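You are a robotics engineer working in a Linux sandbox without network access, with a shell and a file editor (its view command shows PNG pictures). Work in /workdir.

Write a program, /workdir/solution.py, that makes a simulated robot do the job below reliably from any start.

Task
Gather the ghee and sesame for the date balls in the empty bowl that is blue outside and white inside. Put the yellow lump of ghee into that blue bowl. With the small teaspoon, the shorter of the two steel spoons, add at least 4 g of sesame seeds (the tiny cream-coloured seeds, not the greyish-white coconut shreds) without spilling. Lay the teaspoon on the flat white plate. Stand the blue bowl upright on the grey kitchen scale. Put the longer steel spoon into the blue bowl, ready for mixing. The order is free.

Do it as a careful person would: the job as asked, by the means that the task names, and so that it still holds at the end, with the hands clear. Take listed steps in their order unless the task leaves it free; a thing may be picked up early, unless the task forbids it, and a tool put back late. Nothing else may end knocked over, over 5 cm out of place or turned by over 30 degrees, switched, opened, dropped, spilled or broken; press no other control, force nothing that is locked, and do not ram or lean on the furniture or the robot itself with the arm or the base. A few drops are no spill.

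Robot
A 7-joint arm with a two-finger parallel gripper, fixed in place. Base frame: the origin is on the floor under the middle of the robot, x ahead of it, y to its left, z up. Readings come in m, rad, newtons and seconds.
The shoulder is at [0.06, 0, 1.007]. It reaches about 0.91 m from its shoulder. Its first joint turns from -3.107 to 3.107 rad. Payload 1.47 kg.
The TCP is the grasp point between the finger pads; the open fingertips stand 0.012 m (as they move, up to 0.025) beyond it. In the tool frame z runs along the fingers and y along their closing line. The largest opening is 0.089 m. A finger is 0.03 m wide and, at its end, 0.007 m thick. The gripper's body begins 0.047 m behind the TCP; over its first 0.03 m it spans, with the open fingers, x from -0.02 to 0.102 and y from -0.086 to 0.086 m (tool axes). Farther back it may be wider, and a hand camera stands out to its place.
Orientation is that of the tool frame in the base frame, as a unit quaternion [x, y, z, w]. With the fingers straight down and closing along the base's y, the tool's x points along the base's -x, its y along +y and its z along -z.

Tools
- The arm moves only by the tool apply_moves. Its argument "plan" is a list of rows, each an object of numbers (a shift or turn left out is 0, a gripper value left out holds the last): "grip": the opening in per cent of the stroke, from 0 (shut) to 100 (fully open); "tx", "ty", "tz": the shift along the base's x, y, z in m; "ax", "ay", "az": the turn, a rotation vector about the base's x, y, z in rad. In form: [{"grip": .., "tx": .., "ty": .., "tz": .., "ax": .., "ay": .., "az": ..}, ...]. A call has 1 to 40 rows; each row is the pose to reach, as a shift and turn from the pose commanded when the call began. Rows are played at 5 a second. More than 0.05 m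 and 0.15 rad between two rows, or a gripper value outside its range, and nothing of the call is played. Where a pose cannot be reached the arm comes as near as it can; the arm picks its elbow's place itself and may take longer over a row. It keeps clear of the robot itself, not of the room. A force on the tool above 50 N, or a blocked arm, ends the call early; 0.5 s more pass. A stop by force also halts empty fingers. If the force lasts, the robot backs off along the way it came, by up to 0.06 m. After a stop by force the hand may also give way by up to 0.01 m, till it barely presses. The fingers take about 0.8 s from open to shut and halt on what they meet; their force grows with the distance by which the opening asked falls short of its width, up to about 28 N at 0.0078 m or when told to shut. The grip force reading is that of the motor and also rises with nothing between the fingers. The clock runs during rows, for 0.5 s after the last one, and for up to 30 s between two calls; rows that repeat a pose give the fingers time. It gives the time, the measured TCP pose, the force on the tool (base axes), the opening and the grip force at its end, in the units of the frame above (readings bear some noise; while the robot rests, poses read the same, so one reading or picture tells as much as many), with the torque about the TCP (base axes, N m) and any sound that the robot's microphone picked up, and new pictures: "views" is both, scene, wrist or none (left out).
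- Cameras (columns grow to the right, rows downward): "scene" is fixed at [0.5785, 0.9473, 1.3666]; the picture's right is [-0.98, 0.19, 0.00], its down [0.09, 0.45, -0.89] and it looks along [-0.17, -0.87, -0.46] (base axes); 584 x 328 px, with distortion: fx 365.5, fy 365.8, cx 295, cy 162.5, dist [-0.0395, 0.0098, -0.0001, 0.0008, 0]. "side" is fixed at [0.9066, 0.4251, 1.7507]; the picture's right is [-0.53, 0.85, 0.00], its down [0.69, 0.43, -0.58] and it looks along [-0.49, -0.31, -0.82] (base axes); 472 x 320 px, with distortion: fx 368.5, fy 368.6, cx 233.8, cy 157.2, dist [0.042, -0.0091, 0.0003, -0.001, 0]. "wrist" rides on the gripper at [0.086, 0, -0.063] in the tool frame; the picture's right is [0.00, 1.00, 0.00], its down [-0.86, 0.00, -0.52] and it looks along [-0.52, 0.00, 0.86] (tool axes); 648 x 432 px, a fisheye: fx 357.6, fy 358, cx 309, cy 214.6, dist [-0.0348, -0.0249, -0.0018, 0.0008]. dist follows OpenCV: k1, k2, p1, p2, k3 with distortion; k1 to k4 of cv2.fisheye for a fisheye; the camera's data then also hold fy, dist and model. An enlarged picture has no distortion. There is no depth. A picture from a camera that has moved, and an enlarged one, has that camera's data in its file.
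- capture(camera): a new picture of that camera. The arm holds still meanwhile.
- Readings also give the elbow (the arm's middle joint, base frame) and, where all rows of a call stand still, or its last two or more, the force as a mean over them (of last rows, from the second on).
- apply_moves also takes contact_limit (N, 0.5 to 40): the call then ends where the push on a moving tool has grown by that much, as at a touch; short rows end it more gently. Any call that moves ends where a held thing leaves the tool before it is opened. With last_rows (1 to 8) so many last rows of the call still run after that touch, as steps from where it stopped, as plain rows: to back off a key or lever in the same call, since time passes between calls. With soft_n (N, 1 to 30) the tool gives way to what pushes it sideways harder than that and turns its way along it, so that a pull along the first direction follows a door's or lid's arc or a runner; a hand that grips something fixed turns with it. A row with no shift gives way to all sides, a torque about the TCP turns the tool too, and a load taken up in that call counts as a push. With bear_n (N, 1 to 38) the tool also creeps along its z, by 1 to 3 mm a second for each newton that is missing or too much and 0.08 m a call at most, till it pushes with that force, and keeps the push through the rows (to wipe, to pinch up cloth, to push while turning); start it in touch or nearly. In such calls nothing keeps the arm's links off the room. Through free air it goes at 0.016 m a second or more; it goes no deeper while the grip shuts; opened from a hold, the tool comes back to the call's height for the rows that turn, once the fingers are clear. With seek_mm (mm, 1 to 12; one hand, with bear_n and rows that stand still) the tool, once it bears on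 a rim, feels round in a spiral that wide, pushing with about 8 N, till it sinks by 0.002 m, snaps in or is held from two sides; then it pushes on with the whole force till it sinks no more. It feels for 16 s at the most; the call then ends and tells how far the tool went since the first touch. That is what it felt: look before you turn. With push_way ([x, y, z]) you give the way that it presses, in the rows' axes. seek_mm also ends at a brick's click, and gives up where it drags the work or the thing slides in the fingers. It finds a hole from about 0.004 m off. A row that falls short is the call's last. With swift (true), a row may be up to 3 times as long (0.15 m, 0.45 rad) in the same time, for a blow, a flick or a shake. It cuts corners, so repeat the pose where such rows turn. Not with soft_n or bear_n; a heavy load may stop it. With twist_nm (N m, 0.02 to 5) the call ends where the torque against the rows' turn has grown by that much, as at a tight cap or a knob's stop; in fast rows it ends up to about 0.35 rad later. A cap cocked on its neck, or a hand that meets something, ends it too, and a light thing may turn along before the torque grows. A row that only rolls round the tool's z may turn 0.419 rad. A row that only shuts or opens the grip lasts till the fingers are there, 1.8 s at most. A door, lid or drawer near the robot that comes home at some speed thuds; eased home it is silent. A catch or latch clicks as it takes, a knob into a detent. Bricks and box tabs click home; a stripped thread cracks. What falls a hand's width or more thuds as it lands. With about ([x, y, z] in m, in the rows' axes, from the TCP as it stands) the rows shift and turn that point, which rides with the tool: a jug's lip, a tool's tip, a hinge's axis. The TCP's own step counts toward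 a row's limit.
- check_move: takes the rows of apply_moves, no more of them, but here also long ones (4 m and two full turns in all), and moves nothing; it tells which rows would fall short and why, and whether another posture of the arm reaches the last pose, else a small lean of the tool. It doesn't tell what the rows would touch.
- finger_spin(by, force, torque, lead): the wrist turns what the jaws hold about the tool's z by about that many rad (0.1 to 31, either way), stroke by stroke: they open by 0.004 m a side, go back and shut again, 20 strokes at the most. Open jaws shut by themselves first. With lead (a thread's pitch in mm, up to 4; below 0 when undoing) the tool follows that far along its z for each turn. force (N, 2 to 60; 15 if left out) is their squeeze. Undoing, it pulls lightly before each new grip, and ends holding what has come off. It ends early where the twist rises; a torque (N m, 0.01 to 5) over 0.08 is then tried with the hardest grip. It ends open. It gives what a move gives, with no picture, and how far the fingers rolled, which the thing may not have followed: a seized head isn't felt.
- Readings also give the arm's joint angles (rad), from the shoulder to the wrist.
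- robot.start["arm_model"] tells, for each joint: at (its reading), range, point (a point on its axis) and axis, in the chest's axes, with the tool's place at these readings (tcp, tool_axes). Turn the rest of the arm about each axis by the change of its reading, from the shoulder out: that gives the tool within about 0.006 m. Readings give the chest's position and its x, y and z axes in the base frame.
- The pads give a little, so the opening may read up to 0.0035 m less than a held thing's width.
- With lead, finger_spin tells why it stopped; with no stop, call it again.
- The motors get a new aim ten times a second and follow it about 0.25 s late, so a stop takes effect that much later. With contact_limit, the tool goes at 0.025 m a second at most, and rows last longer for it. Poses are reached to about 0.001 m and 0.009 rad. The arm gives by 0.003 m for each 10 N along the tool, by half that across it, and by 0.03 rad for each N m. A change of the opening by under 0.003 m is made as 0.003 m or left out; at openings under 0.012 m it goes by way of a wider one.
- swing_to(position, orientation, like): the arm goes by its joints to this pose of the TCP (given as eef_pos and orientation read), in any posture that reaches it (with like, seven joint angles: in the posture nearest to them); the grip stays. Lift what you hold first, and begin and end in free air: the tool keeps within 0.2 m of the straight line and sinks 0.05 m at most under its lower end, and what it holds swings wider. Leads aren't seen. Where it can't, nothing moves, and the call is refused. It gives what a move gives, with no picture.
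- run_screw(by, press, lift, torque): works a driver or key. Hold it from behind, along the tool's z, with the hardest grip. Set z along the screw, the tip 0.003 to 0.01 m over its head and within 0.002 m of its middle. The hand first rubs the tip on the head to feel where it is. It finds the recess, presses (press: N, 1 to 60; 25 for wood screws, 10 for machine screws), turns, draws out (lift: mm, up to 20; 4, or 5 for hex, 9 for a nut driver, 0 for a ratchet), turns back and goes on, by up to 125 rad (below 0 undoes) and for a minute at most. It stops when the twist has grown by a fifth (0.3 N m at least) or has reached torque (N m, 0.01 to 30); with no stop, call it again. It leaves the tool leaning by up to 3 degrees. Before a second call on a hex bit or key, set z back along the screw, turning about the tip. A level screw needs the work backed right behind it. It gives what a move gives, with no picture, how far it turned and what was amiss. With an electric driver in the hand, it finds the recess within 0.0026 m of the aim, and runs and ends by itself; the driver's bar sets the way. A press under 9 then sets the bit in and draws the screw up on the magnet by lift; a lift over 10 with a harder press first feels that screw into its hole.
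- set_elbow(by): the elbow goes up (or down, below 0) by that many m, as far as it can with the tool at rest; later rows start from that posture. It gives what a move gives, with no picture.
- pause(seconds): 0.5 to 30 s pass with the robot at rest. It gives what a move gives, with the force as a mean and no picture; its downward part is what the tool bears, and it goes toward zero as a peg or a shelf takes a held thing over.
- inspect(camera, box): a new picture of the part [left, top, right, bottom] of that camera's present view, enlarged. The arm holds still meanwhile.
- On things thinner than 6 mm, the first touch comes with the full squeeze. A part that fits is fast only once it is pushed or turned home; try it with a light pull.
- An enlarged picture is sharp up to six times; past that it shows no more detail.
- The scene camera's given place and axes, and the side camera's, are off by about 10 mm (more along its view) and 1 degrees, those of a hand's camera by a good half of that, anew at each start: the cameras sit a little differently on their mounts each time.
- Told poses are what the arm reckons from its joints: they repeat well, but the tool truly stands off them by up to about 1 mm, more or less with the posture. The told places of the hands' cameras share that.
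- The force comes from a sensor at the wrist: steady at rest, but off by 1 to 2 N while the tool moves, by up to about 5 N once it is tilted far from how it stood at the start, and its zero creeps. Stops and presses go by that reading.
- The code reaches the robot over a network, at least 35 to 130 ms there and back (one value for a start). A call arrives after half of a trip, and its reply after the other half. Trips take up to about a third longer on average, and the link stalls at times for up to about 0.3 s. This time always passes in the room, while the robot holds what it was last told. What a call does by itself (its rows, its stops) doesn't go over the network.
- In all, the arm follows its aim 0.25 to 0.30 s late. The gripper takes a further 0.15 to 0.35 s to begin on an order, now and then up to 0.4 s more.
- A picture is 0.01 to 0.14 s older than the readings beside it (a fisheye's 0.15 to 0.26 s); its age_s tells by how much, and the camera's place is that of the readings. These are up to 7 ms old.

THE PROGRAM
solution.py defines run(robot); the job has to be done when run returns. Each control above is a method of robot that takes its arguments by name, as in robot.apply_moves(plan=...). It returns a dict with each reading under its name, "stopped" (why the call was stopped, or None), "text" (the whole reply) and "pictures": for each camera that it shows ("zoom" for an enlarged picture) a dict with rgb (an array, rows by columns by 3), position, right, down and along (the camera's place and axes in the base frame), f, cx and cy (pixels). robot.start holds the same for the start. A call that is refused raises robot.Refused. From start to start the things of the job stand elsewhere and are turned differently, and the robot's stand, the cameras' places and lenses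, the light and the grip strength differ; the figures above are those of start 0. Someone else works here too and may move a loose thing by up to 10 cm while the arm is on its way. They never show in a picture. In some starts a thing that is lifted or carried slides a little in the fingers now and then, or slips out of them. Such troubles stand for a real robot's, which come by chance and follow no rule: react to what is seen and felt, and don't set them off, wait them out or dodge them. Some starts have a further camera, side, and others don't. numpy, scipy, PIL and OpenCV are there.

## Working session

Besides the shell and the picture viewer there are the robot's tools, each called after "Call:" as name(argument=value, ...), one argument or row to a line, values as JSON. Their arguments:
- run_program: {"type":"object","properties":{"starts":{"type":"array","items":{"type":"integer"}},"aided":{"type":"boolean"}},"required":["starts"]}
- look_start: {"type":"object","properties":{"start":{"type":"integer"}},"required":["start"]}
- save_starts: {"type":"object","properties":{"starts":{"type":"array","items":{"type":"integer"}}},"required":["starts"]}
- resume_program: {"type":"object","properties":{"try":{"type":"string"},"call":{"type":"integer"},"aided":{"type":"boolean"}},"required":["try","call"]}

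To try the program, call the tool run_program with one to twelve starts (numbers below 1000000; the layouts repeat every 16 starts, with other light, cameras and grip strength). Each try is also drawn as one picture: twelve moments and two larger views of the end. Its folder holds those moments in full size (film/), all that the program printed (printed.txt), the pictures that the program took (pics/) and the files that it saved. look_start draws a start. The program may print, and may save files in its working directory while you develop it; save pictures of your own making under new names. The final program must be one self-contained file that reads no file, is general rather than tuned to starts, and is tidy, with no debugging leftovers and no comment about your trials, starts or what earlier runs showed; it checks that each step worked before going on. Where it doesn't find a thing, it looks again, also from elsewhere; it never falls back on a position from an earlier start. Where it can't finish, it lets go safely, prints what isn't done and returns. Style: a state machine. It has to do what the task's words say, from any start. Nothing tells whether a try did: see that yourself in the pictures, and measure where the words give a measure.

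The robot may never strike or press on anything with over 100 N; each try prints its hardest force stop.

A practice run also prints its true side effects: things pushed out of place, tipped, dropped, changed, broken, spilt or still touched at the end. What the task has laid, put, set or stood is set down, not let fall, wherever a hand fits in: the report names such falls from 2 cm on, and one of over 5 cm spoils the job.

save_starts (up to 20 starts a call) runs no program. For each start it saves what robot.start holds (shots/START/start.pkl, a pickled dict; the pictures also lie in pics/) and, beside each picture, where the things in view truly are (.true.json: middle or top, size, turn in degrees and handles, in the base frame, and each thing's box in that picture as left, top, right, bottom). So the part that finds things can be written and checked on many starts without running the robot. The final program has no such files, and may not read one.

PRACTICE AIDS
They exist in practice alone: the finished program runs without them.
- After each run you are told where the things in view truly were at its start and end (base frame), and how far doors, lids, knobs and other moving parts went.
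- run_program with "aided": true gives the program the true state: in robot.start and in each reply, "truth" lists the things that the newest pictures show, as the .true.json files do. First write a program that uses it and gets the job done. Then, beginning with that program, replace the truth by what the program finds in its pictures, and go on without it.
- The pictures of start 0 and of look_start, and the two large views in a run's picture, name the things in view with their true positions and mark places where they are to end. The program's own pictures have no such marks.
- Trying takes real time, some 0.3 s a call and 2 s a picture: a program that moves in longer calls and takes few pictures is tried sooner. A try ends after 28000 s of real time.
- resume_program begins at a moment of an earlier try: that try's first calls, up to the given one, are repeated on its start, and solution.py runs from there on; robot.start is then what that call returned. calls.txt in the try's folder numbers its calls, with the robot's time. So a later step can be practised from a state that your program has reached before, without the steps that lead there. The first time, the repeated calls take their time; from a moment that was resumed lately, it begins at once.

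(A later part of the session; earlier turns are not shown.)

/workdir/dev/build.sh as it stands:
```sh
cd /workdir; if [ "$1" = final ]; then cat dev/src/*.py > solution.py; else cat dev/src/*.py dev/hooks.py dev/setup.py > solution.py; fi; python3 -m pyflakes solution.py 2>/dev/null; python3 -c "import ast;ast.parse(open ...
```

```bash
cd /workdir; cat dev/src/80_job*; cat dev/hooks.py dev/setup.py dev/setup_drop.py dev/exp_head.py dev/exp.sh dev/ed.py
```

```text
# ---------------------------------------------------------------- the job

GHEE = "the ghee in the blue bowl"
SESAME = "the sesame in the blue bowl"
TEASPOON = "the teaspoon on the plate"
BOWL = "the blue bowl on the scale"
LONG_SPOON = "the long spoon in the blue bowl"


class Job:
    """The state machine. A state is a method that does one step and returns the next state."""

    TRIES = 8
    SEEDS_WANTED = 5.5
    HEAPED_SPOONFUL = 4.0
    PINCH_GAP = 0.022

    # Places of the teaspoon's tip: along its heading from the bowl's middle, height over the
    # bowl's foot, and the spoon's dip and roll in degrees.
    DIP = ((0.024, 0.078, -4, 0), (-0.018, 0.062, 40, 0), (-0.018, 0.046, 40, 0))
    DIG = ((0.002, 0.026, 38, 0), (0.018, 0.022, 30, 0), (0.028, 0.030, 22, 0),
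           (0.028, 0.042, 13, 0), (0.024, 0.060, 3, 0))
    SHED = ((0.020, 0.066, 10, 0), (0.020, 0.076, 0, 8), (0.020, 0.076, 0, -8), (0.020, 0.085, -6, 0))
    POUR = ((0.015, 0.105, -6, 0), (0.020, 0.058, 35, 0), (0.000, 0.062, 65, 0))

    def __init__(self, robot):
        self.robot = robot
        self.arm = Arm(robot)
        self.kin = self.arm.kin
        self.eye = Eye(self.arm)
        self.kitchen = Kitchen(self.eye)
        self.hand = Hand(self.arm, self.eye, self.kitchen)
        self.goals = {GHEE: self.take_ghee, SESAME: self.take_teaspoon,
                      TEASPOON: self.take_teaspoon, BOWL: self.take_bowl,
                      LONG_SPOON: self.take_long_spoon}
        self.goal, self.done, self.tries, self.troubles = None, set(), Counter(), []
        self.seeds_poured, self.scoops = 0.0, 0

    def run(self):
        state = self.survey
        while state:
            try:
                state = state()
            except (Trouble, self.robot.Refused) as trouble:
                print(f"Trouble in {state.__name__}: {trouble}")
                self.troubles.append(state)
                if state == self.give_up:
                    break
                state = self.give_up if self.troubles[-3:] == [self.recover] * 3 else self.recover
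        missing = [goal for goal in self.goals if goal not in self.done]
        print("Not done: " + "; ".join(missing) if missing else "The job is done.")

    # -------- choosing and recovering

    def survey(self):
        self.kitchen.survey()
        return self.choose

    def choose(self):
        for goal, state in self.goals.items():
            if goal not in self.done and self.tries[goal] < self.TRIES:
                self.goal = goal
                self.tries[goal] += 1
                return state
        return self.review

    def achieve(self):
        self.done.add(self.goal)
        return self.choose

    def review(self):
        """Look once more at what has been set down; what no longer holds is done again."""
        for goal, holds in ((TEASPOON, self.teaspoon_on_plate), (BOWL, self.bowl_on_scale),
                            (LONG_SPOON, self.long_spoon_in_bowl)):
            if goal in self.done:
                self.done.remove(goal)
                if not holds():
                    return self.choose
                self.done.add(goal)
        return self.withdraw

    def recover(self):
        """With the load still in hand try the step again, else put it back and start afresh."""
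        hand, failed = self.hand, self.troubles[-1]
        if not hand.holds_load():
            lost, below = hand.load, hand.load and at_height(hand.load_pose[:3, 3], COUNTER)
            hand.come_free()
            if lost:
                lost.pose = None
                self.kitchen.seek(lost, below)
            return self.choose
        self.arm.move(self.kin.raised(self.arm.pose, self.arm.position[2] + 0.03), speed=0.06)
        carrying = (self.put_ghee, self.scoop, self.pour, self.lay_teaspoon, self.put_bowl,
                    self.put_long_spoon)
        if failed in carrying and self.troubles.count(failed) % 3 and self.kitchen.knows_places():
            return failed
        if hand.seeds and self.kitchen.sesame.pose is not None:
            self.tip_into(self.kitchen.sesame)
        hand.put_back()
        return self.choose

    def give_up(self):
        if self.hand.holds_load():
            self.hand.put_down_here()
        return self.withdraw()

    def withdraw(self):
        self.arm.travel(self.kin.raised(self.arm.pose, COUNTER + 0.3))

    def known(self, *things):
        for thing in things:
            if thing.pose is None:
                self.kitchen.seek(thing)

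    # -------- the ghee

    def take_ghee(self):
        ghee, hand = self.kitchen.ghee, self.hand
        self.known(self.kitchen.bowl, ghee)
        if self.kitchen.holds(self.kitchen.bowl, ghee, 0.045):
            return self.achieve

        def plan():
            options = []
            for twist, pitch in itertools.product(np.linspace(-1.5, 1.5, 7), (0, 0.25)):
                axes = hand_axes(self.kin.azimuth(ghee.position) + twist, pitch)
                grasp = drawn_back(pose_of(ghee.position + 0.012 * UP, axes), 0.016)
                options.append((0.2 * abs(twist) + 2 * pitch, [drawn_back(grasp, 0.09), grasp]))
            return hand.choose(options, STROKE, [self.kitchen.plate])

        hand.reach_in(hand.approach(ghee, plan), 0.08)
        for gap in np.arange(0.0666, 0.025, -0.0032):
            self.arm.grip(gap)
            if self.arm.squeeze > 2.7:
                break
        else:
            raise Trouble("the fingers found no ghee")
        hand.take(ghee)
        if not hand.holds_load():
            raise Trouble("the ghee did not come up")
        return self.put_ghee

    def put_ghee(self):
        bowl, ghee, hand = self.kitchen.bowl, self.kitchen.ghee, self.hand

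        def plan():
            options = []
            for twist in np.linspace(-1.5, 1.5, 7):
                facing = self.kin.azimuth(bowl.position) + twist
                place = bowl.position + 0.016 * heading(facing) + (bowl.floor + 0.003) * UP
                down = hand.facing(facing, place)
                options.append((abs(twist), [shifted(down, (bowl.height + 0.014) * UP), down]))
            return hand.choose(options, self.arm.gap, [bowl])

        hand.set_down(hand.bring(bowl, plan)[-1], force=2.0)
        hand.let_go()
        if not self.kitchen.rests_on(ghee, bowl, 0.045):
            raise Trouble("the ghee is not in the bowl")
        return self.achieve

    # -------- the spoons

    def spoon_grasps(self, spoon):
        """Pinches of a spoon's handle: whether the camera is on the side of its head, the hand's
        pitch against the spoon, a price for straying from the best pinch, and the poses.

        A spoon may rest rolled to one side. The hand rolls half as far: square enough not to
        turn it over, level enough for both fingertips to reach the handle. A spoon that stands
        on its edge is taken by its faces.
        """
        yaw, dip, roll = angles_of(spoon.pose[:3, :3])
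        roll, points = wrap(4 * roll) / 4, hand_points(self.PINCH_GAP)
        for head_side, pitch, skew, slide in itertools.product(
                (True, False), (0, 0.15, -0.15, 0.3, -0.3, 0.42, -0.42),
                (0, 0.12, -0.12, 0.25, -0.25), (0, -0.12, 0.12, 0.24, 0.32)):
            point = transform(spoon.pose, spoon.spine(spoon.grip_share + slide))
            axes = attitude(yaw, dip, roll / 2 + skew) @ hand_axes(math.pi * (not head_side), pitch)
            grasp = drawn_back(pose_of(point, axes), finger_reach(self.PINCH_GAP) - 0.010)
            hand = transform(grasp, points)
            short = max(np.max(self.kitchen.surface(hand, 0.005) - hand[:, 2]) - 0.002, 0)
            if short < 0.009:
                grasp = drawn_back(grasp, short)
                price = 6 * abs(skew) + 8 * abs(slide) + 200 * max(short - 0.004, 0)
                yield head_side, pitch, price, [drawn_back(grasp, 0.08), grasp]

    def take_spoon(self, spoon, rate, usable=bool):
        """Pinch and lift a spoon; `rate` prices the side and the pitch of the hand."""
        hand = self.hand

        def plan():
            options = [(price + rate(head_side, pitch), poses)
                       for head_side, pitch, price, poses in self.spoon_grasps(spoon)]
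            return hand.choose(options, self.PINCH_GAP, self.kitchen.dishes_under(spoon), usable)

        hand.reach_in(hand.approach(spoon, plan), self.PINCH_GAP, slack=0.007)
        self.arm.grip(0)
        if not 0.0015 < self.arm.gap < 0.016:
            raise Trouble(f"the fingers missed the {spoon.name}")
        hand.take(spoon)
        if abs(spoon.pose[2, 1]) > 0.7 and hand.holds_load():
            return
        if not hand.holds_spoon_by_edges() or not hand.track_spoon(self.eye.look()):
            raise Trouble(f"the {spoon.name} does not sit well between the fingers")

    def take_teaspoon(self):
        self.known(self.kitchen.sesame, self.kitchen.bowl, self.kitchen.plate)
        self.take_spoon(self.kitchen.teaspoon, lambda head_side, pitch:
                        abs(pitch - 0.15) + 0.9 * (not head_side or pitch < 0.1))
        for bowl in (self.kitchen.sesame, self.kitchen.bowl):
            if bowl in self.kitchen.dishes_under(self.kitchen.teaspoon):
                self.hand.seeds = True
                self.tip_into(bowl)
        ready = self.goal == SESAME and self.held_for_scooping()
        return self.scoop if ready else self.lay_teaspoon

    def held_for_scooping(self):
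        """Whether the spoon's hollow faces the camera and the hand stands as scooping needs."""
        facing, pitch, roll = hand_angles(self.hand.seat[:3, :3].T)
        reach = transform(self.hand.seat, self.hand.load.tip)[0]
        return (self.hand.holds_spoon_by_edges() and abs(facing) < 0.3 and 0.03 < pitch < 0.6
                and abs(roll) < 0.2 and 0.065 < reach < 0.105)

    def spoon_path(self, centre, yaw, lean, places):
        """The tool's poses that take the tip of the held spoon through these places."""
        poses = []
        for along, height, dip, roll in places:
            axes = attitude(yaw, 0, lean) @ attitude(0, *np.radians([dip, roll]))
            tip = centre + along * heading(yaw) + height * UP
            poses.append(self.hand.holding_at(pose_of(tip - axes @ self.hand.load.tip, axes)))
        return poses

    def scooping_path(self):
        """Scoops run across the line from the robot, each in a lane of its own."""
        sesame, options = self.kitchen.sesame, []
        lane = (0.0, -0.011, 0.011)[self.scoops % 3]
        for side, twist, lean in itertools.product((-1, 1), (1.5, 1.3, 1.7, 1.1), np.arange(0, 0.33, 0.08)):
            yaw = self.kin.azimuth(sesame.position) + side * twist
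            centre = sesame.position + lane * heading(yaw + math.pi / 2)
            path = self.spoon_path(centre, yaw, -side * lean, self.DIP + self.DIG + self.SHED)
            turn = abs(wrap(yaw - bearing(self.hand.load_pose[:3, 0])))
            options.append((0.15 * turn + 0.4 * abs(twist - 1.5) + 3 * lean, path))
        return self.hand.choose(options, self.arm.gap, [sesame])

    def scoop(self):
        path = self.hand.bring(self.kitchen.sesame, self.scooping_path)
        if not self.hand.seeds and not self.held_for_scooping():
            return self.lay_teaspoon
        dip, dig, shed = path[:len(self.DIP)], path[len(self.DIP):-len(self.SHED)], path[-len(self.SHED):]
        self.scoops, self.hand.seeds = self.scoops + 1, True
        self.arm.move(*dip, speed=0.07, turn_speed=0.5)
        if self.arm.feel(*dig, force=9.0, speed=0.02):
            raise Trouble("the teaspoon met something hard")
        for pose in shed:
            self.arm.move(pose, speed=0.06, turn_speed=0.4)
        return self.pour

    def tip_into(self, bowl):
        """Carry the teaspoon level to a bowl and empty it. Returns views from before and after."""
        hand = self.hand
        yaw, lean = bearing(hand.load_pose[:3, 0]), math.asin(hand.load_pose[2, 1])

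        def plan():
            centre = bowl.position - 0.6 * self.kitchen.ghee_offset(bowl)
            return hand.choose([(abs(turn), self.spoon_path(centre, yaw + turn, lean, self.POUR))
                                for turn in np.linspace(-0.9, 0.9, 7)], self.arm.gap, [bowl])

        over = plan()[0]
        self.arm.move(self.kin.raised(self.arm.pose, over[2, 3]), over, speed=0.06, turn_speed=0.25)
        before = hand.check_target(bowl)
        path = plan()
        self.arm.move(*path, speed=0.04, turn_speed=0.4)
        self.arm.move(*path[1::-1], speed=0.1)
        hand.seeds = False
        return before, hand.look_past_load()

    def pour(self):
        """The share of the hollow that the seeds covered gives a low estimate of their grams."""
        views = self.tip_into(self.kitchen.bowl)
        loaded, bare = (self.hand.load.tones(view, view.hand @ self.hand.seat) for view in views)
        covered = np.mean(loaded > 1.25 * bare + 10)
        if covered < 0.35:
            return self.lay_teaspoon
        self.seeds_poured += self.HEAPED_SPOONFUL * covered ** 2
        if self.seeds_poured < self.SEEDS_WANTED:
            return self.scoop
        self.done.add(SESAME)
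        self.goal = TEASPOON
        return self.lay_teaspoon

    def lay_teaspoon(self):
        """Lay it across the line from the robot: from there it can be taken for scooping, too."""
        plate, hand = self.kitchen.plate, self.hand

        def plan():
            options = []
            for twist, roll in itertools.product(np.linspace(-2.4, 2.4, 13), (0, 0.3, -0.3, 0.8, -0.8)):
                axes = attitude(self.kin.azimuth(plate.position) + twist, 0, roll)
                down = hand.holding_at(pose_of(plate.position + (plate.floor + 0.001) * UP, axes))
                lean = math.acos(-down[2, 2])
                turn = pose_error(down, self.arm.pose)[1]
                options.append((abs(abs(twist) - 1.6) + 0.1 * turn + 2 * abs(roll) + 10 * max(lean - 0.55, 0),
                                [shifted(down, 0.04 * UP), down]))
            return hand.choose(options, self.arm.gap, [plate])

        hand.set_down(hand.bring(plate, plan)[-1], force=2.5)
        hand.let_go()
        if not self.teaspoon_on_plate():
            raise Trouble("the teaspoon is not on the plate")
        return self.achieve if self.goal == TEASPOON else self.choose

    def teaspoon_on_plate(self):
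        return self.kitchen.rests_on(self.kitchen.teaspoon, self.kitchen.plate, 0.035)

    # -------- the bowl

    def take_bowl(self):
        bowl, hand = self.kitchen.bowl, self.hand
        self.known(self.kitchen.scale)

        def plan():
            options = []
            for swing, side in itertools.product(np.linspace(-2, 2, 11), (1, -1)):
                spoke = self.kin.azimuth(bowl.position) + math.pi + swing
                rim = bowl.position + (bowl.radius - 0.0015) * heading(spoke) + bowl.height * UP
                grasp = drawn_back(pose_of(rim, hand_axes(spoke + side * math.pi / 2, 0, 0.31 * side)), -0.004)
                options.append((abs(swing) + 0.1 * side, [drawn_back(grasp, 0.085), grasp]))
            return hand.choose(options, 0.03, [bowl])

        hand.reach_in(hand.approach(bowl, plan), 0.03)
        unloaded = self.arm.reading["ft_force"][2]
        self.arm.grip(0)
        if not 0.003 < self.arm.gap < 0.022:
            raise Trouble("the fingers missed the bowl's rim")
        hand.take(bowl)
        if self.arm.reading["ft_force"][2] > unloaded - 1.2:
            raise Trouble("the bowl did not come up")
        return self.put_bowl

    def put_bowl(self):
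        bowl, scale, hand = self.kitchen.bowl, self.kitchen.scale, self.hand

        def plan():
            pan, options = transform(scale.pose, scale.PAN), []
            spoke = bearing(self.arm.position - hand.load_pose[:3, 3])
            for swing in np.linspace(-1, 1, 9):
                turn = self.kin.azimuth(pan) + math.pi + swing - spoke
                down = hand.holding_at(pose_of(pan, attitude(bearing(hand.load_pose[:3, 0]) + turn)))
                options.append((abs(swing), [shifted(down, 0.025 * UP), down]))
            return hand.choose(options, self.arm.gap, [bowl, scale])

        hand.set_down(hand.bring(scale, plan)[-1], force=3.0)
        hand.let_go()
        if not self.bowl_on_scale():
            raise Trouble("the bowl is not on the middle of the scale")
        self.kitchen.ghee.pose = bowl.pose
        self.kitchen.spot(self.kitchen.ghee, self.eye.look(), 0.05)
        return self.achieve

    def bowl_on_scale(self):
        return self.kitchen.rests_on(self.kitchen.bowl, self.kitchen.scale, 0.04)

    # -------- the long spoon

    def mixing_places(self, seat):
        """Ways to lean the long spoon in the bowl, its tip low on one side, its handle over the rim."""
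        bowl, spoon, options = self.kitchen.bowl, self.kitchen.long_spoon, []
        for swing, roll in itertools.product(np.linspace(-2.0, 2.0, 11), (0, 0.25, -0.25)):
            yaw = self.kin.azimuth(bowl.position) + math.pi + swing
            axes = attitude(yaw, 0.48, roll)
            tip = bowl.position + 0.04 * heading(yaw) + 0.018 * UP
            down = pose_of(tip - axes @ spoon.tip, axes) @ inverse(seat)
            if transform(down, HAND_UNDERSIDE)[:, 2].min() > bowl.position[2] + bowl.height + 0.012:
                on_ghee = self.kitchen.ghee_offset(bowl) @ heading(yaw)
                cost = 0.2 * abs(swing) + 2 * abs(roll) + 30 * on_ghee
                options.append((cost, [shifted(down, 0.08 * UP), down]))
        return options

    def take_long_spoon(self):
        spoon = self.kitchen.long_spoon
        self.known(self.kitchen.bowl)
        if self.tries[LONG_SPOON] > 1 and self.long_spoon_in_bowl():
            return self.achieve

        def leads_into_bowl(poses):
            places = self.mixing_places(inverse(poses[-1]) @ spoon.pose)
            return any(self.kin.reaches(*place) for _, place in places)

        self.take_spoon(spoon, lambda head_side, pitch: abs(pitch) + 0.3 * head_side, leads_into_bowl)
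        return self.put_long_spoon

    def put_long_spoon(self):
        bowl, hand = self.kitchen.bowl, self.hand
        down = hand.bring(bowl, lambda: hand.choose(self.mixing_places(hand.seat), self.arm.gap, [bowl]))[-1]
        hand.set_down(down, force=2.0, overshoot=0.004)
        hand.let_go(0.012)
        if not self.long_spoon_in_bowl():
            raise Trouble("the long spoon does not lean in the bowl")
        return self.achieve

    def long_spoon_in_bowl(self):
        return self.kitchen.leans_in(self.kitchen.long_spoon, self.kitchen.bowl)


def run(robot):
    Job(robot).run()


# ---- development hooks (not part of the final program)
import pickle, traceback, time
LOG = dict(views=[], state='', truth={})
NAMES = {'plate': 'side plate', 'blue bowl': 'cereal bowl', 'scale': 'kitchen scale', 'ghee': 'ghee lump', 'sesame': 'sesame bowl', 'teaspoon': 'teaspoon', 'long spoon': 'spoon'}
def dlog(*a):
    with open('log.txt', 'a') as f: print(*a, file=f)
def f3(v): return np.round(np.asarray(v, float), 3).tolist()
class Spy:
    def __init__(s, robot): s.r = robot; s.start = robot.start; s.Refused = robot.Refused; s.job = None
    def __getattr__(s, name):
        def call(**kw):
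            rep = getattr(s.r, name)(**kw)
            if 'truth' in rep and rep.get('pictures'): LOG['truth'] = {t['name']: t for t in rep['truth']}
            if name in ('capture', 'inspect'):
                j = s.job; pic = list(rep['pictures'].values())[0]
                LOG['views'].append(dict(tag=LOG['state'], kind=name, pic=pic, truth=rep.get('truth'), pose=j.arm.pose, gap=j.arm.gap, mount=j.eye.mount, cast=j.eye.cast,
                                         load=j.hand.load and j.hand.load.name, seat=j.hand.seat))
                dlog('   pic', len(LOG['views']) - 1, name)
            else:
                dlog('  ', name, len(kw.get('plan', [])), 't', rep['time_s'], 'p', f3(rep['eef_pos']), 'F', rep['ft_force'], 'gap', rep['finger_gap'], 'gf', rep['grip_force'], 'q7', rep['joint angles'][6], 'q3', rep['joint angles'][2], (rep['stopped'] or '')[:90])
            return rep
        return call
def versus(name, pose, lift=0):
    t = LOG['truth'].get(NAMES.get(name))
    if not t: return ''
    c = np.array(t['centre']); mid = transform(pose, [0, 0, lift])
    return f"err {f3(mid - c)} yaw {math.degrees(bearing(pose[:3, 0])):.0f}/{t.get('yaw')} tilt {math.degrees(math.acos(min(1, pose[2, 2]))):.0f}/{t.get('tilt')}"
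MID = {'plate': .01, 'blue bowl': .034, 'scale': .009, 'ghee': .014, 'sesame': .025, 'teaspoon': .007, 'long spoon': .009}
_sight = Kitchen.sight
def sight(self, thing, view, point, half):
    s = _sight(self, thing, view, point, half)
    if s or half < 0.25: dlog('   sight', thing.name, s and (round(s.score, 2), f3(s.pose[:3, 3])), versus(thing.name, s.pose, MID[thing.name]) if s else '')
    return s
Kitchen.sight = sight
_track = Hand.track_spoon
def track(self, view):
    old = self.seat; ok = _track(self, view)
    d = inverse(old) @ self.seat
    dlog('   track', ok, round(float(self.load.held_outline.score([view], self.load_pose)), 2), 'moved', f3(transform(d, self.load.spine(self.load.grip_share)) - self.load.spine(self.load.grip_share)), f3(rotation_vector(d[:3, :3])), 'angles', f3(hand_angles(self.seat[:3, :3].T)), versus(self.load.name, self.load_pose, MID[self.load.name]))
    return ok
Hand.track_spoon = track
def _state(name):
    fn = getattr(Job, name)
    def state(self):
        LOG['state'] = name; dlog(name, self.arm.reading['time_s'])
        try: return fn(self)
        except Trouble as t: dlog('TROUBLE', t); raise
    state.__name__ = name; setattr(Job, name, state)
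for _n in [n for n in vars(Job) if n.startswith(('take_', 'put_', 'lay_')) and n != 'take_spoon' or n in ('survey', 'scoop', 'pour', 'recover', 'withdraw', 'review')]: _state(_n)
def zoom_at(job, points, pad=6):
    v = job.eye.look(); p = v.project(points); lo, hi = p.min(0) - pad, p.max(0) + pad
    c, r = (lo + hi) / 2, (hi - lo).max() / 2
    return job.robot.inspect(camera='wrist', box=[int(max(0, c[0] - r)), int(max(0, c[1] - r)), int(min(648, c[0] + r)), int(min(432, c[1] + r))])
def read_scale(job):
    k = job.kitchen; LOG['state'] = 'final'
    for tw in (1.0, -1.0): job.eye.look_from_above(k.bowl.position + .03 * UP, 0.27, tw)
    LOG['state'] = 'display'
    P = transform(k.scale.pose, [-0.085, 0, 0.018])
    job.eye.look_from_above(P - 0.03 * k.scale.pose[:3, 0], 0.3)
    rep = zoom_at(job, P + ring(0.045, 0)); cv2.imwrite('display.png', cv2.resize(rep['pictures']['zoom']['rgb'][:, :, ::-1], (160, 160), interpolation=cv2.INTER_AREA))
def run(robot):
    spy = Spy(robot); job = spy.job = Job(spy)
    try:
        setup(job); job.run()
        pass
    except Exception: print(traceback.format_exc())
    pickle.dump(LOG['views'], open('views.pkl', 'wb'))
    print('tries', list(job.tries.values()), 'scoops', job.scoops, 'seeds', round(job.seeds_poured, 1), LOG.get('cov'), 't', job.arm.reading['time_s'])
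_tumbled = Spoon.tumbled
def tumbled(self, views, centre, half):
    L = sorted(_tumbled(self, views, centre, half), key=lambda s: -s.score)
    if not L: dlog('   tumbled nothing at', f3(centre)); return L
    s = L[0]; dlog('   tumbled', round(s.score, 2), f3(s.pose[:3, 3]), f3(angles_of(s.pose[:3, :3])), versus(self.name, s.pose, MID[self.name]), 'at', f3(centre))
    return L
Spoon.tumbled = tumbled
def setup(job):
    w = job.tip_into
    def tip(bowl):
        views = w(bowl); a, b = (job.hand.load.tones(v, v.hand @ job.hand.seat) for v in views); c = round(float(np.mean(a > 1.25 * b + 10)), 2)
        dlog('   covered', c); LOG.setdefault('cov', []).append(c)
        return views
    job.tip_into = tip
_setup = setup
def setup(job):
    _setup(job); arm, hand = job.arm, job.hand; play = arm.play; drops = []
    rng = np.random.default_rng(int(job.robot.start['pictures']['wrist']['rgb'].sum()) + SEED)
    def dropping(poses, gap=None, **o):
        if hand.load and len(poses) >= 9 and LOG['state'] != 'recover' and drops.count(hand.load.name) < MOST.get(hand.load.name, 0) and rng.random() < CHANCE[hand.load.name]:
            k = int(rng.integers(2, len(poses))); play(poses[:k], **o); drops.append(hand.load.name); low = transform(hand.load_pose, hand.load.body)[:, 2].min() - COUNTER
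            print('DROP', hand.load.name, LOG['state'], arm.reading['time_s'], f3(hand.load_pose[:3, 3]), 'low', round(low, 3), 'seeds', hand.seeds); dlog('DROP', hand.load.name)
            play([arm.pose] * 2, arm.gap + 0.014); return 'the held thing left the tool'
        return play(poses, gap, **o)
    arm.play = dropping
def resumed(robot, run, i, start):
    spy = Spy(robot); spy.start = pickle.load(open(f'/workdir/shots/{start}/start.pkl', 'rb')); job = spy.job = Job(spy); job.arm.reading = robot.start
    D = pickle.load(open(f'/workdir/runs/{run}/views.pkl', 'rb')); x = D[i]; k = job.kitchen; T = {}
    for y in D[:i + 1]: T.update({t['name']: t for t in y['truth'] or []})
    job.eye.mount, job.eye.cast = x['mount'], x['cast']
    P = lambda n, z: pose_of(at_height(T[n]['centre'], T[n]['centre'][2] - z), attitude(math.radians((T[n].get('yaw') or 0) + 90 * ('scale' in n))))
    for t in (k.plate, k.bowl, k.scale, k.sesame, k.ghee, k.teaspoon, k.long_spoon):
        if NAMES[t.name] in T: t.pose = P(NAMES[t.name], MID[t.name])
    k.other_bowls = [SmallBowl('o', pose_of(k.sesame.position + d, np.eye(3))) for d in ([-.077, .087, 0], [-.057, .2, 0], [.113, -.03, 0], [.035, .273, 0])]
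    if x['load']: job.hand.load = {t.name: t for t in (k.bowl, k.ghee, k.teaspoon, k.long_spoon)}[x['load']]; job.hand.seat = x['seat']
    return job
cd /workdir; cat dev/src/*.py dev/hooks.py dev/exp_head.py dev/exp_${1:-a}.py > solution.py
import glob as _g
def _p(p): return p if '/' in p else _g.glob('/workdir/dev/src/'+p+'*')[0]
def sub(p,a,b,n=1):
    p=_p(p); s=open(p).read(); assert a in s,(p,a); open(p,'w').write(s.replace(a,b) if n==0 else s.replace(a,b,n))
def cut(p,a,b,new):
    p=_p(p); s=open(p).read(); i=s.index(a); j=s.index(b,i) if b else len(s); open(p,'w').write(s[:i]+new+s[j:])
```

```bash
cd /workdir; cat dev/t_all.py; cat dev/env.py; time python dev/t_all.py 2>&1 | tail -40
```

```text
import sys; argv=sys.argv; sys.argv=sys.argv[:1]
exec(open('/workdir/dev/t_plan.py').read())
class Got(Exception): pass
def grab(j,state):
    def ap(thing,plan): raise Got(plan())
    j.hand.approach=ap; j.known=lambda *a:None
    try: state()
    except Got as g: return g.args[0]
def goal(j,state):
    def br(t,plan): raise Got(plan())
    j.hand.bring=br
    try: state()
    except Got as g: return g.args[0]
def carry(j,thing,grasp,gap,state):
    h=j.hand; h.load=thing; h.seat=inverse(grasp)@thing.pose; put(j,grasp,gap); o=h.out_from_under(); put(j,j.kin.raised(o,o[2,3]+.028),gap)
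    end=goal(j,state); t=time.time(); w=h.route(end[0]); t=time.time()-t; rows=j.arm.rows(w,.12,.5)
    low=np.array([transform(p@h.seat,thing.body)[:,2].min()-COUNTER for p in rows]); b=h.bulk()
    cl=min(j.kitchen.clearance(transform(p,b),[thing]) for p in rows)
    return f"{thing.name[:4]} n{len(rows)} hi{(low>.05).sum()} max{low.max():.3f} cl{cl:.3f} ok{int(j.kin.reaches(*rows))} {t:.1f}s",end
for n in map(int,argv[1:]) if argv[1:] else range(16):
    j=job_for(n); k=j.kitchen; out=[]
    if k.sesame.pose is None: k.sesame.pose=pose_of([.66,.2,.9],np.eye(3))
    if k.scale.pose is None: k.scale.pose=pose_of([.39,.58,.9],attitude(0.8)); out.append("*")
    try:
        if k.ghee.pose is not None:
            s,e=carry(j,k.ghee,grab(j,j.take_ghee)[-1],.05,j.put_ghee); out.append(s)
        k.ghee.pose=k.bowl.pose
        t=time.time(); g=grab(j,j.take_teaspoon)[-1]; out.append(f'{time.time()-t:.1f}s')
        s,e=carry(j,k.teaspoon,g,.0075,j.lay_teaspoon); out.append(s); k.teaspoon.pose=e[-1]@j.hand.seat
        g=grab(j,j.take_teaspoon)[-1]
        s,e=carry(j,k.teaspoon,g,.0075,j.scoop); out.append(s+f' sc{int(j.held_for_scooping())}')
        s,e=carry(j,k.bowl,grab(j,j.take_bowl)[-1],.008,j.put_bowl); out.append(s); k.bowl.pose=e[-1]@j.hand.seat; k.ghee.pose=k.bowl.pose
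        if k.long_spoon.pose is not None:
            s,e=carry(j,k.long_spoon,grab(j,j.take_long_spoon)[-1],.008,j.put_long_spoon); out.append(s)
    except Trouble as t: out.append('TROUBLE '+str(t))
    print(n,' | '.join(out),flush=True)
import glob,pickle,time,sys,os
exec(''.join(open(f).read() for f in sorted(glob.glob('/workdir/dev/src/*.py'))))
np.set_printoptions(precision=4,suppress=True,linewidth=170)
RUNS=sorted(glob.glob('/workdir/runs/01[01]_start*/data.pkl'))
def load(f):
    d=pickle.load(open(f,'rb')); T={}
    for x in d: T.update({t['name']:t for t in x['truth']})
    return d,T
def views_of(d,mount=np.eye(4)): return [View(x['pic'],x['pose'],x['gap'],mount) for x in d]
def cal(f):
    c=f.replace('data.pkl','mount.npy')
    if not os.path.exists(c):
        d,T=load(f); np.save(c,calibrate(views_of(d[:4])))
    return np.load(c)
def u8(a): return np.clip(a,0,255).astype(np.uint8)[:,:,::-1].copy()
def tile(ims,cols):
    h=max(i.shape[0] for i in ims); w=max(i.shape[1] for i in ims)
    ims=[np.pad(i,((0,h-i.shape[0]),(0,w-i.shape[1]),(0,0))) for i in ims]; ims+=[ims[0]*0]*(-len(ims)%cols)
    return np.vstack([np.hstack(ims[i:i+cols]) for i in range(0,len(ims),cols)])
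def draw(im,v,o,pose,col=(0,255,0),s=1):
    for p in v.project(transform(pose,o.points)): cv2.circle(im,tuple(np.rint((p+.5)*s-.5).astype(int)),1 if s>1 else 0,col,-1)
    return im
def loadv(run):
    D=pickle.load(open(glob.glob(f'/workdir/runs/{run}*/views.pkl')[0],'rb'))
    for x in D:
        x['view']=View(x['pic'],x['pose'],x['gap'],x['mount'],x['cast']); x['T']={t['name']:t for t in x['truth'] or []}
    return D
def kitchen():
    return Kitchen(None)
def thing_of(k,name): return {t.name:t for t in (k.plate,k.bowl,k.scale,k.ghee,k.sesame,k.teaspoon,k.long_spoon)}[name]
0 ghee n20 hi10 max0.094 cl0.021 ok1 0.1s | 0.1s | teas n18 hi0 max0.048 cl0.019 ok1 0.1s | teas n22 hi12 max0.079 cl0.012 ok1 0.1s sc1 | blue n20 hi0 max0.044 cl0.020 ok1 0.1s | long n35 hi13 max0.120 cl0.023 ok1 0.1s
1 ghee n21 hi9 max0.094 cl0.021 ok1 0.1s | 0.1s | teas n17 hi0 max0.048 cl0.024 ok1 0.1s | teas n21 hi12 max0.078 cl0.012 ok1 0.1s sc1 | blue n22 hi0 max0.044 cl0.020 ok1 0.1s | long n38 hi12 max0.120 cl0.022 ok1 0.1s
2 ghee n19 hi9 max0.094 cl0.021 ok1 0.1s | 0.1s | teas n19 hi0 max0.048 cl0.020 ok1 0.1s | teas n27 hi21 max0.078 cl0.012 ok1 0.1s sc1 | blue n22 hi0 max0.044 cl0.020 ok1 0.1s | long n32 hi13 max0.120 cl0.026 ok1 0.1s
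3 ghee n20 hi9 max0.094 cl0.018 ok1 0.1s | 0.1s | teas n16 hi0 max0.048 cl0.024 ok1 0.1s | teas n21 hi12 max0.079 cl0.012 ok1 0.1s sc1 | blue n21 hi0 max0.044 cl0.020 ok1 0.1s | long n34 hi12 max0.120 cl0.017 ok1 0.1s
4 ghee n19 hi9 max0.094 cl0.021 ok1 0.1s | 0.1s | teas n18 hi0 max0.048 cl0.024 ok1 0.1s | teas n27 hi20 max0.078 cl0.012 ok1 0.1s sc1 | blue n21 hi0 max0.044 cl0.021 ok1 0.1s | long n34 hi13 max0.120 cl0.026 ok1 0.1s
5 ghee n19 hi8 max0.094 cl0.021 ok1 0.1s | 0.1s | teas n14 hi0 max0.048 cl0.022 ok1 0.1s | teas n27 hi20 max0.078 cl0.012 ok1 0.1s sc1 | blue n22 hi0 max0.044 cl0.020 ok1 0.1s | long n37 hi11 max0.116 cl0.024 ok1 0.1s
6 ghee n20 hi9 max0.094 cl0.021 ok1 0.1s | 0.1s | teas n16 hi0 max0.048 cl0.022 ok1 0.1s | teas n21 hi13 max0.079 cl0.012 ok1 0.1s sc1 | blue n20 hi0 max0.044 cl0.020 ok1 0.1s | long n33 hi14 max0.120 cl0.025 ok1 0.1s
7 ghee n20 hi9 max0.094 cl0.021 ok1 0.1s | 0.1s | teas n17 hi0 max0.048 cl0.024 ok1 0.1s | teas n22 hi8 max0.079 cl0.012 ok1 0.1s sc1 | blue n20 hi0 max0.046 cl0.024 ok1 0.1s | long n34 hi14 max0.120 cl0.017 ok1 0.1s
8 ghee n20 hi9 max0.094 cl0.019 ok1 0.1s | 0.1s | teas n16 hi0 max0.048 cl0.021 ok1 0.1s | teas n27 hi20 max0.078 cl0.012 ok1 0.1s sc1 | blue n22 hi0 max0.044 cl0.018 ok1 0.1s | long n35 hi17 max0.116 cl0.024 ok1 0.1s
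9 ghee n20 hi9 max0.094 cl0.021 ok1 0.1s | 0.1s | teas n16 hi0 max0.048 cl0.023 ok1 0.1s | teas n21 hi12 max0.078 cl0.012 ok1 0.1s sc1 | blue n23 hi0 max0.044 cl0.020 ok1 0.1s | long n33 hi13 max0.120 cl0.024 ok1 0.1s
10 ghee n22 hi10 max0.094 cl0.021 ok1 0.1s | 0.1s | teas n16 hi0 max0.048 cl0.019 ok1 0.1s | teas n29 hi21 max0.079 cl0.012 ok1 0.1s sc1 | blue n21 hi0 max0.046 cl0.022 ok1 0.1s | long n35 hi21 max0.120 cl0.019 ok1 0.1s
11 ghee n23 hi10 max0.094 cl0.021 ok1 0.1s | 0.1s | teas n17 hi0 max0.048 cl0.024 ok1 0.1s | teas n27 hi20 max0.079 cl0.012 ok1 0.1s sc1 | blue n23 hi0 max0.044 cl0.018 ok1 0.1s | long n36 hi20 max0.120 cl0.025 ok1 0.1s
12 ghee n20 hi9 max0.094 cl0.021 ok1 0.1s | 0.1s | teas n18 hi0 max0.048 cl0.024 ok1 0.1s | teas n27 hi20 max0.078 cl0.012 ok1 0.1s sc1 | blue n21 hi0 max0.044 cl0.020 ok1 0.1s | long n34 hi13 max0.120 cl0.026 ok1 0.1s
13 ghee n21 hi9 max0.094 cl0.021 ok1 0.1s | 0.1s | teas n19 hi0 max0.048 cl0.024 ok1 0.1s | teas n27 hi21 max0.078 cl0.012 ok1 0.1s sc1 | blue n23 hi0 max0.046 cl0.022 ok1 0.1s | long n38 hi14 max0.120 cl0.026 ok1 0.1s
14 ghee n20 hi9 max0.094 cl0.021 ok1 0.1s | 0.1s | teas n16 hi0 max0.047 cl0.022 ok1 0.1s | teas n28 hi21 max0.079 cl0.012 ok1 0.1s sc1 | blue n20 hi0 max0.044 cl0.020 ok1 0.1s | long n36 hi14 max0.120 cl0.026 ok1 0.1s
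15 ghee n20 hi9 max0.094 cl0.019 ok1 0.1s | 0.1s | teas n18 hi0 max0.048 cl0.024 ok1 0.1s | teas n28 hi21 max0.079 cl0.012 ok1 0.1s sc1 | blue n20 hi0 max0.044 cl0.019 ok1 0.1s | long n43 hi15 max0.120 cl0.020 ok1 0.1s
real	0m23.213s
user	0m23.201s
sys	0m0.116s
```

```bash
cd /workdir; bash dev/build.sh final; wc -l solution.py; cp -r dev/src dev/src_v6
```

```text
1752 solution.py
```

Call:
run_program(
  starts=[200,201,202,203,204,205],
)

```text
start 200: the program ran to its end; ended at 288 s after 140 calls; force stops 0; side effects: none; picture: runs/031_start200/film.png
truly, at the start (base frame, m): ghee lump middle [0.284, 0.354, 0.919]; cereal bowl middle [0.419, 0.151, 0.934], turned -91.0 degrees; teaspoon middle [0.427, 0.477, 0.907], turned 37.0 degrees; sesame bowl middle [0.653, 0.249, 0.925], turned -45.0 degrees; side plate middle [0.283, 0.354, 0.91], turned -45.0 degrees; kitchen scale pan top [0.39, 0.632, 0.918], turned -41.0 degrees; spoon middle [0.724, 0.036, 0.909], turned 164.0 degrees
truly, at the end (base frame, m): ghee lump middle [0.405, 0.644, 0.94]; cereal bowl middle [0.39, 0.632, 0.952], turned -49.0 degrees; teaspoon middle [0.282, 0.353, 0.913], turned 149.0 degrees; sesame bowl middle [0.653, 0.249, 0.925], turned -45.0 degrees; side plate middle [0.283, 0.354, 0.91], turned -45.0 degrees; kitchen scale pan top [0.39, 0.632, 0.918], turned -41.0 degrees; spoon middle [0.431, 0.646, 0.975], turned -164.0 degrees; kitchen scale middle [0.378, 0.619, 0.909], turned -41.0 degrees; kitchen scale tare button middle [0.363, 0.518, 0.919], slid to -0.0 (shut 0.0, open 0.002); grinder lid middle [0.622, 0.821, 1.093], turned -45.0 degrees; pulse key middle [0.559, 0.758, 0.931], slid to -0.0 (shut 0.0, open 0.002); grinder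 jug middle [0.637, 0.805, 1.029], turned -45.0 degrees; pistachio bowl middle [0.596, 0.449, 0.925], turned -45.0 degrees; walnut piece middle [0.539, 0.354, 0.932], turned -19.0 degrees; walnut piece middle [0.579, 0.375, 0.931], turned -45.0 degrees; walnut piece middle [0.568, 0.363, 0.927], turned -46.0 degrees
truly, parts that move: kitchen scale tare button slides from 0 (shut) to 2 (open) mm: -0 at the start, -0 to -0 on the way, -0 at the end; pulse key slides from 0 (shut) to 2 (open) mm: -0 at the start, -0 to -0 on the way, -0 at the end
The job is done.

start 201: the program ran to its end; ended at 375 s after 177 calls; force stops 0; side effects: none; picture: runs/031_start201/film.png
truly, at the start (base frame, m): ghee lump middle [0.319, 0.318, 0.919]; cereal bowl middle [0.41, 0.106, 0.934], turned 28.0 degrees; teaspoon middle [0.534, 0.453, 0.907], turned -140.0 degrees; sesame bowl middle [0.688, 0.213, 0.925], turned -45.0 degrees; side plate middle [0.318, 0.318, 0.91], turned -45.0 degrees; kitchen scale pan top [0.425, 0.597, 0.918], turned -41.0 degrees; spoon middle [0.677, 0.021, 0.909], turned -76.0 degrees; kitchen scale tare button middle [0.399, 0.483, 0.919], slid to -0.0 (shut 0.0, open 0.002)
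truly, at the end (base frame, m): ghee lump middle [0.436, 0.611, 0.942]; cereal bowl middle [0.425, 0.597, 0.952], turned 70.0 degrees; teaspoon middle [0.318, 0.319, 0.913], turned -42.0 degrees; sesame bowl middle [0.688, 0.213, 0.925], turned -45.0 degrees; side plate middle [0.318, 0.318, 0.91], turned -45.0 degrees; kitchen scale pan top [0.425, 0.597, 0.918], turned -41.0 degrees; spoon middle [0.446, 0.631, 0.975], turned -122.0 degrees; kitchen scale middle [0.413, 0.584, 0.909], turned -41.0 degrees; kitchen scale tare button middle [0.399, 0.483, 0.919], slid to -0.0 (shut 0.0, open 0.002); grinder lid middle [0.657, 0.785, 1.093], turned -45.0 degrees; pulse key middle [0.594, 0.722, 0.931], slid to -0.0 (shut 0.0, open 0.002); grinder jug middle [0.673, 0.77, 1.029], turned -45.0 degrees; pistachio bowl middle [0.631, 0.413, 0.925], turned -45.0 degrees; walnut piece middle [0.575, 0.319, 0.932], turned -19.0 degrees; walnut piece middle [0.614, 0.34, 0.931], turned -45.0 degrees; walnut piece middle [0.603, 0.328, 0.927], turned -46.0 degrees
truly, parts that move: kitchen scale tare button slides from 0 (shut) to 2 (open) mm: -0 at the start, -0 to -0 on the way, -0 at the end; pulse key slides from 0 (shut) to 2 (open) mm: -0 at the start, -0 to -0 on the way, -0 at the end
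The job is done.

start 202: the program ran to its end; ended at 301 s after 140 calls; force stops 0; side effects: none; picture: runs/031_start202/film.png
truly, at the start (base frame, m): ghee lump middle [0.284, 0.283, 0.919]; cereal bowl middle [0.496, 0.089, 0.934], turned 49.0 degrees; teaspoon middle [0.518, 0.482, 0.907], turned 38.0 degrees; sesame bowl middle [0.653, 0.178, 0.925], turned -45.0 degrees; side plate middle [0.283, 0.283, 0.91], turned -45.0 degrees; kitchen scale pan top [0.39, 0.562, 0.918], turned -41.0 degrees; spoon middle [0.673, -0.028, 0.909], turned 157.0 degrees
truly, at the end (base frame, m): ghee lump middle [0.399, 0.575, 0.939]; cereal bowl middle [0.388, 0.562, 0.952], turned 98.0 degrees; teaspoon middle [0.282, 0.283, 0.913], turned 144.0 degrees; sesame bowl middle [0.653, 0.178, 0.925], turned -45.0 degrees; side plate middle [0.283, 0.283, 0.91], turned -45.0 degrees; kitchen scale pan top [0.39, 0.562, 0.918], turned -41.0 degrees; spoon middle [0.409, 0.6, 0.975], turned -121.0 degrees; kitchen scale middle [0.378, 0.548, 0.909], turned -41.0 degrees; kitchen scale tare button middle [0.363, 0.447, 0.919], slid to -0.0 (shut 0.0, open 0.002); grinder lid middle [0.622, 0.75, 1.093], turned -45.0 degrees; pulse key middle [0.559, 0.687, 0.931], slid to -0.0 (shut 0.0, open 0.002); grinder jug middle [0.637, 0.734, 1.029], turned -45.0 degrees; pistachio bowl middle [0.596, 0.378, 0.925], turned -45.0 degrees; walnut piece middle [0.54, 0.284, 0.932], turned -19.0 degrees; walnut piece middle [0.579, 0.304, 0.931], turned -45.0 degrees; walnut piece middle [0.568, 0.292, 0.927], turned -46.0 degrees
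truly, parts that move: kitchen scale tare button slides from 0 (shut) to 2 (open) mm: -0 at the start, -0 to -0 on the way, -0 at the end; pulse key slides from 0 (shut) to 2 (open) mm: -0 at the start, -0 to -0 on the way, -0 at the end
The job is done.

start 203: the program ran to its end; ended at 332 s after 163 calls; force stops 0; side effects: none; picture: runs/031_start203/film.png
truly, at the start (base frame, m): ghee lump middle [0.284, 0.354, 0.919]; cereal bowl middle [0.511, 0.125, 0.934], turned 140.0 degrees; teaspoon middle [0.449, 0.499, 0.907], turned 49.0 degrees; sesame bowl middle [0.653, 0.249, 0.925], turned -45.0 degrees; side plate middle [0.283, 0.354, 0.91], turned -45.0 degrees; kitchen scale pan top [0.39, 0.632, 0.918], turned -41.0 degrees; spoon middle [0.67, 0.007, 0.909], turned 149.0 degrees; kitchen scale tare button middle [0.363, 0.518, 0.919], slid to -0.0 (shut 0.0, open 0.002); kitchen scale middle [0.378, 0.619, 0.909], turned -41.0 degrees; walnut piece middle [0.539, 0.354, 0.932], turned -19.0 degrees; walnut piece middle [0.544, 0.338, 0.929], turned -42.0 degrees; walnut piece middle [0.557, 0.353, 0.927], turned -20.0 degrees; walnut half middle [0.561, 0.325, 0.933], turned -46.0 degrees; walnut half middle [0.562, 0.307, 0.93], turned -54.0 degrees
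truly, at the end (base frame, m): ghee lump middle [0.402, 0.644, 0.94]; cereal bowl middle [0.39, 0.631, 0.952], turned -173.0 degrees; teaspoon middle [0.284, 0.354, 0.913], turned 149.0 degrees; sesame bowl middle [0.653, 0.249, 0.925], turned -45.0 degrees; side plate middle [0.283, 0.354, 0.91], turned -45.0 degrees; kitchen scale pan top [0.39, 0.632, 0.918], turned -41.0 degrees; spoon middle [0.41, 0.669, 0.977], turned -119.0 degrees; kitchen scale middle [0.378, 0.619, 0.909], turned -41.0 degrees; kitchen scale tare button middle [0.363, 0.518, 0.919], slid to -0.0 (shut 0.0, open 0.002); grinder lid middle [0.622, 0.821, 1.093], turned -45.0 degrees; pulse key middle [0.559, 0.758, 0.931], slid to -0.0 (shut 0.0, open 0.002); grinder jug middle [0.637, 0.805, 1.029], turned -45.0 degrees; pistachio bowl middle [0.596, 0.449, 0.925], turned -45.0 degrees; walnut piece middle [0.539, 0.354, 0.932], turned -19.0 degrees; walnut piece middle [0.579, 0.375, 0.931], turned -45.0 degrees; walnut piece middle [0.568, 0.363, 0.927], turned -46.0 degrees
truly, parts that move: kitchen scale tare button slides from 0 (shut) to 2 (open) mm: -0 at the start, -0 to -0 on the way, -0 at the end; pulse key slides from 0 (shut) to 2 (open) mm: -0 at the start, -0 to -0 on the way, -0 at the end
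Trouble in take_long_spoon: the fingers missed the long spoon
The job is done.

start 204: the program ran to its end; ended at 378 s after 172 calls; force stops 0; side effects: none; picture: runs/031_start204/film.png
truly, at the start (base frame, m): ghee lump middle [0.319, 0.248, 0.919]; cereal bowl middle [0.445, 0.062, 0.934], turned 91.0 degrees; teaspoon middle [0.532, 0.406, 0.907], turned -134.0 degrees; sesame bowl middle [0.688, 0.143, 0.925], turned -45.0 degrees; side plate middle [0.318, 0.248, 0.91], turned -45.0 degrees; kitchen scale pan top [0.425, 0.526, 0.918], turned -41.0 degrees; spoon middle [0.648, -0.075, 0.909], turned -148.0 degrees; walnut half middle [0.597, 0.201, 0.93], turned -54.0 degrees
truly, at the end (base frame, m): ghee lump middle [0.434, 0.538, 0.939]; cereal bowl middle [0.425, 0.525, 0.952], turned 137.0 degrees; teaspoon middle [0.319, 0.248, 0.913], turned 136.0 degrees; sesame bowl middle [0.688, 0.143, 0.925], turned -45.0 degrees; side plate middle [0.318, 0.248, 0.91], turned -45.0 degrees; kitchen scale pan top [0.425, 0.526, 0.918], turned -41.0 degrees; spoon middle [0.45, 0.56, 0.975], turned -125.0 degrees; kitchen scale middle [0.413, 0.513, 0.909], turned -41.0 degrees; kitchen scale tare button middle [0.399, 0.412, 0.919], slid to -0.0 (shut 0.0, open 0.002); grinder lid middle [0.657, 0.714, 1.093], turned -45.0 degrees; pulse key middle [0.594, 0.651, 0.931], slid to -0.0 (shut 0.0, open 0.002); grinder jug middle [0.673, 0.699, 1.029], turned -45.0 degrees; pistachio bowl middle [0.631, 0.343, 0.925], turned -45.0 degrees; walnut piece middle [0.575, 0.248, 0.932], turned -19.0 degrees; walnut piece middle [0.614, 0.269, 0.931], turned -45.0 degrees; walnut piece middle [0.603, 0.257, 0.927], turned -46.0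 degrees
truly, parts that move: kitchen scale tare button slides from 0 (shut) to 2 (open) mm: -0 at the start, -0 to -0 on the way, -0 at the end; pulse key slides from 0 (shut) to 2 (open) mm: -0 at the start, -0 to -0 on the way, -0 at the end
The job is done.

start 205: the program ran to its end; ended at 419 s after 210 calls; force stops 0; side effects: none; picture: runs/031_start205/film.png
truly, at the start (base frame, m): ghee lump middle [0.319, 0.318, 0.919]; cereal bowl middle [0.431, 0.082, 0.934], turned 142.0 degrees; teaspoon middle [0.535, 0.461, 0.907], turned -124.0 degrees; sesame bowl middle [0.688, 0.213, 0.925], turned -45.0 degrees; side plate middle [0.318, 0.318, 0.91], turned -45.0 degrees; kitchen scale pan top [0.425, 0.597, 0.918], turned -41.0 degrees; spoon middle [0.674, -0.129, 0.909], turned 144.0 degrees; kitchen scale tare button middle [0.399, 0.483, 0.919], slid to -0.0 (shut 0.0, open 0.002); kitchen scale middle [0.413, 0.584, 0.909], turned -41.0 degrees; walnut piece middle [0.575, 0.319, 0.932], turned -19.0 degrees; walnut piece middle [0.579, 0.303, 0.929], turned -42.0 degrees
truly, at the end (base frame, m): ghee lump middle [0.436, 0.61, 0.94]; cereal bowl middle [0.424, 0.597, 0.952], turned -172.0 degrees; teaspoon middle [0.318, 0.318, 0.913], turned -41.0 degrees; sesame bowl middle [0.688, 0.213, 0.925], turned -45.0 degrees; side plate middle [0.318, 0.318, 0.91], turned -45.0 degrees; kitchen scale pan top [0.425, 0.597, 0.918], turned -41.0 degrees; spoon middle [0.447, 0.633, 0.975], turned -122.0 degrees; kitchen scale middle [0.413, 0.584, 0.909], turned -41.0 degrees; kitchen scale tare button middle [0.399, 0.483, 0.919], slid to -0.0 (shut 0.0, open 0.002); grinder lid middle [0.657, 0.785, 1.093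], turned -45.0 degrees; pulse key middle [0.594, 0.722, 0.931], slid to -0.0 (shut 0.0, open 0.002); grinder jug middle [0.673, 0.77, 1.029], turned -45.0 degrees; pistachio bowl middle [0.631, 0.413, 0.925], turned -45.0 degrees; walnut piece middle [0.575, 0.319, 0.932], turned -19.0 degrees; walnut piece middle [0.614, 0.34, 0.931], turned -45.0 degrees; walnut piece middle [0.603, 0.328, 0.927], turned -46.0 degrees
truly, parts that move: kitchen scale tare button slides from 0 (shut) to 2 (open) mm: -0 at the start, -0 to -0 on the way, -0 at the end; pulse key slides from 0 (shut) to 2 (open) mm: -0 at the start, -0 to -0 on the way, -0 at the end
Trouble in take_teaspoon: the fingers met something on their way down
Trouble in take_teaspoon: the teaspoon does not sit well between the fingers
Trouble in take_teaspoon: the teaspoon does not sit well between the fingers
The job is done.
```

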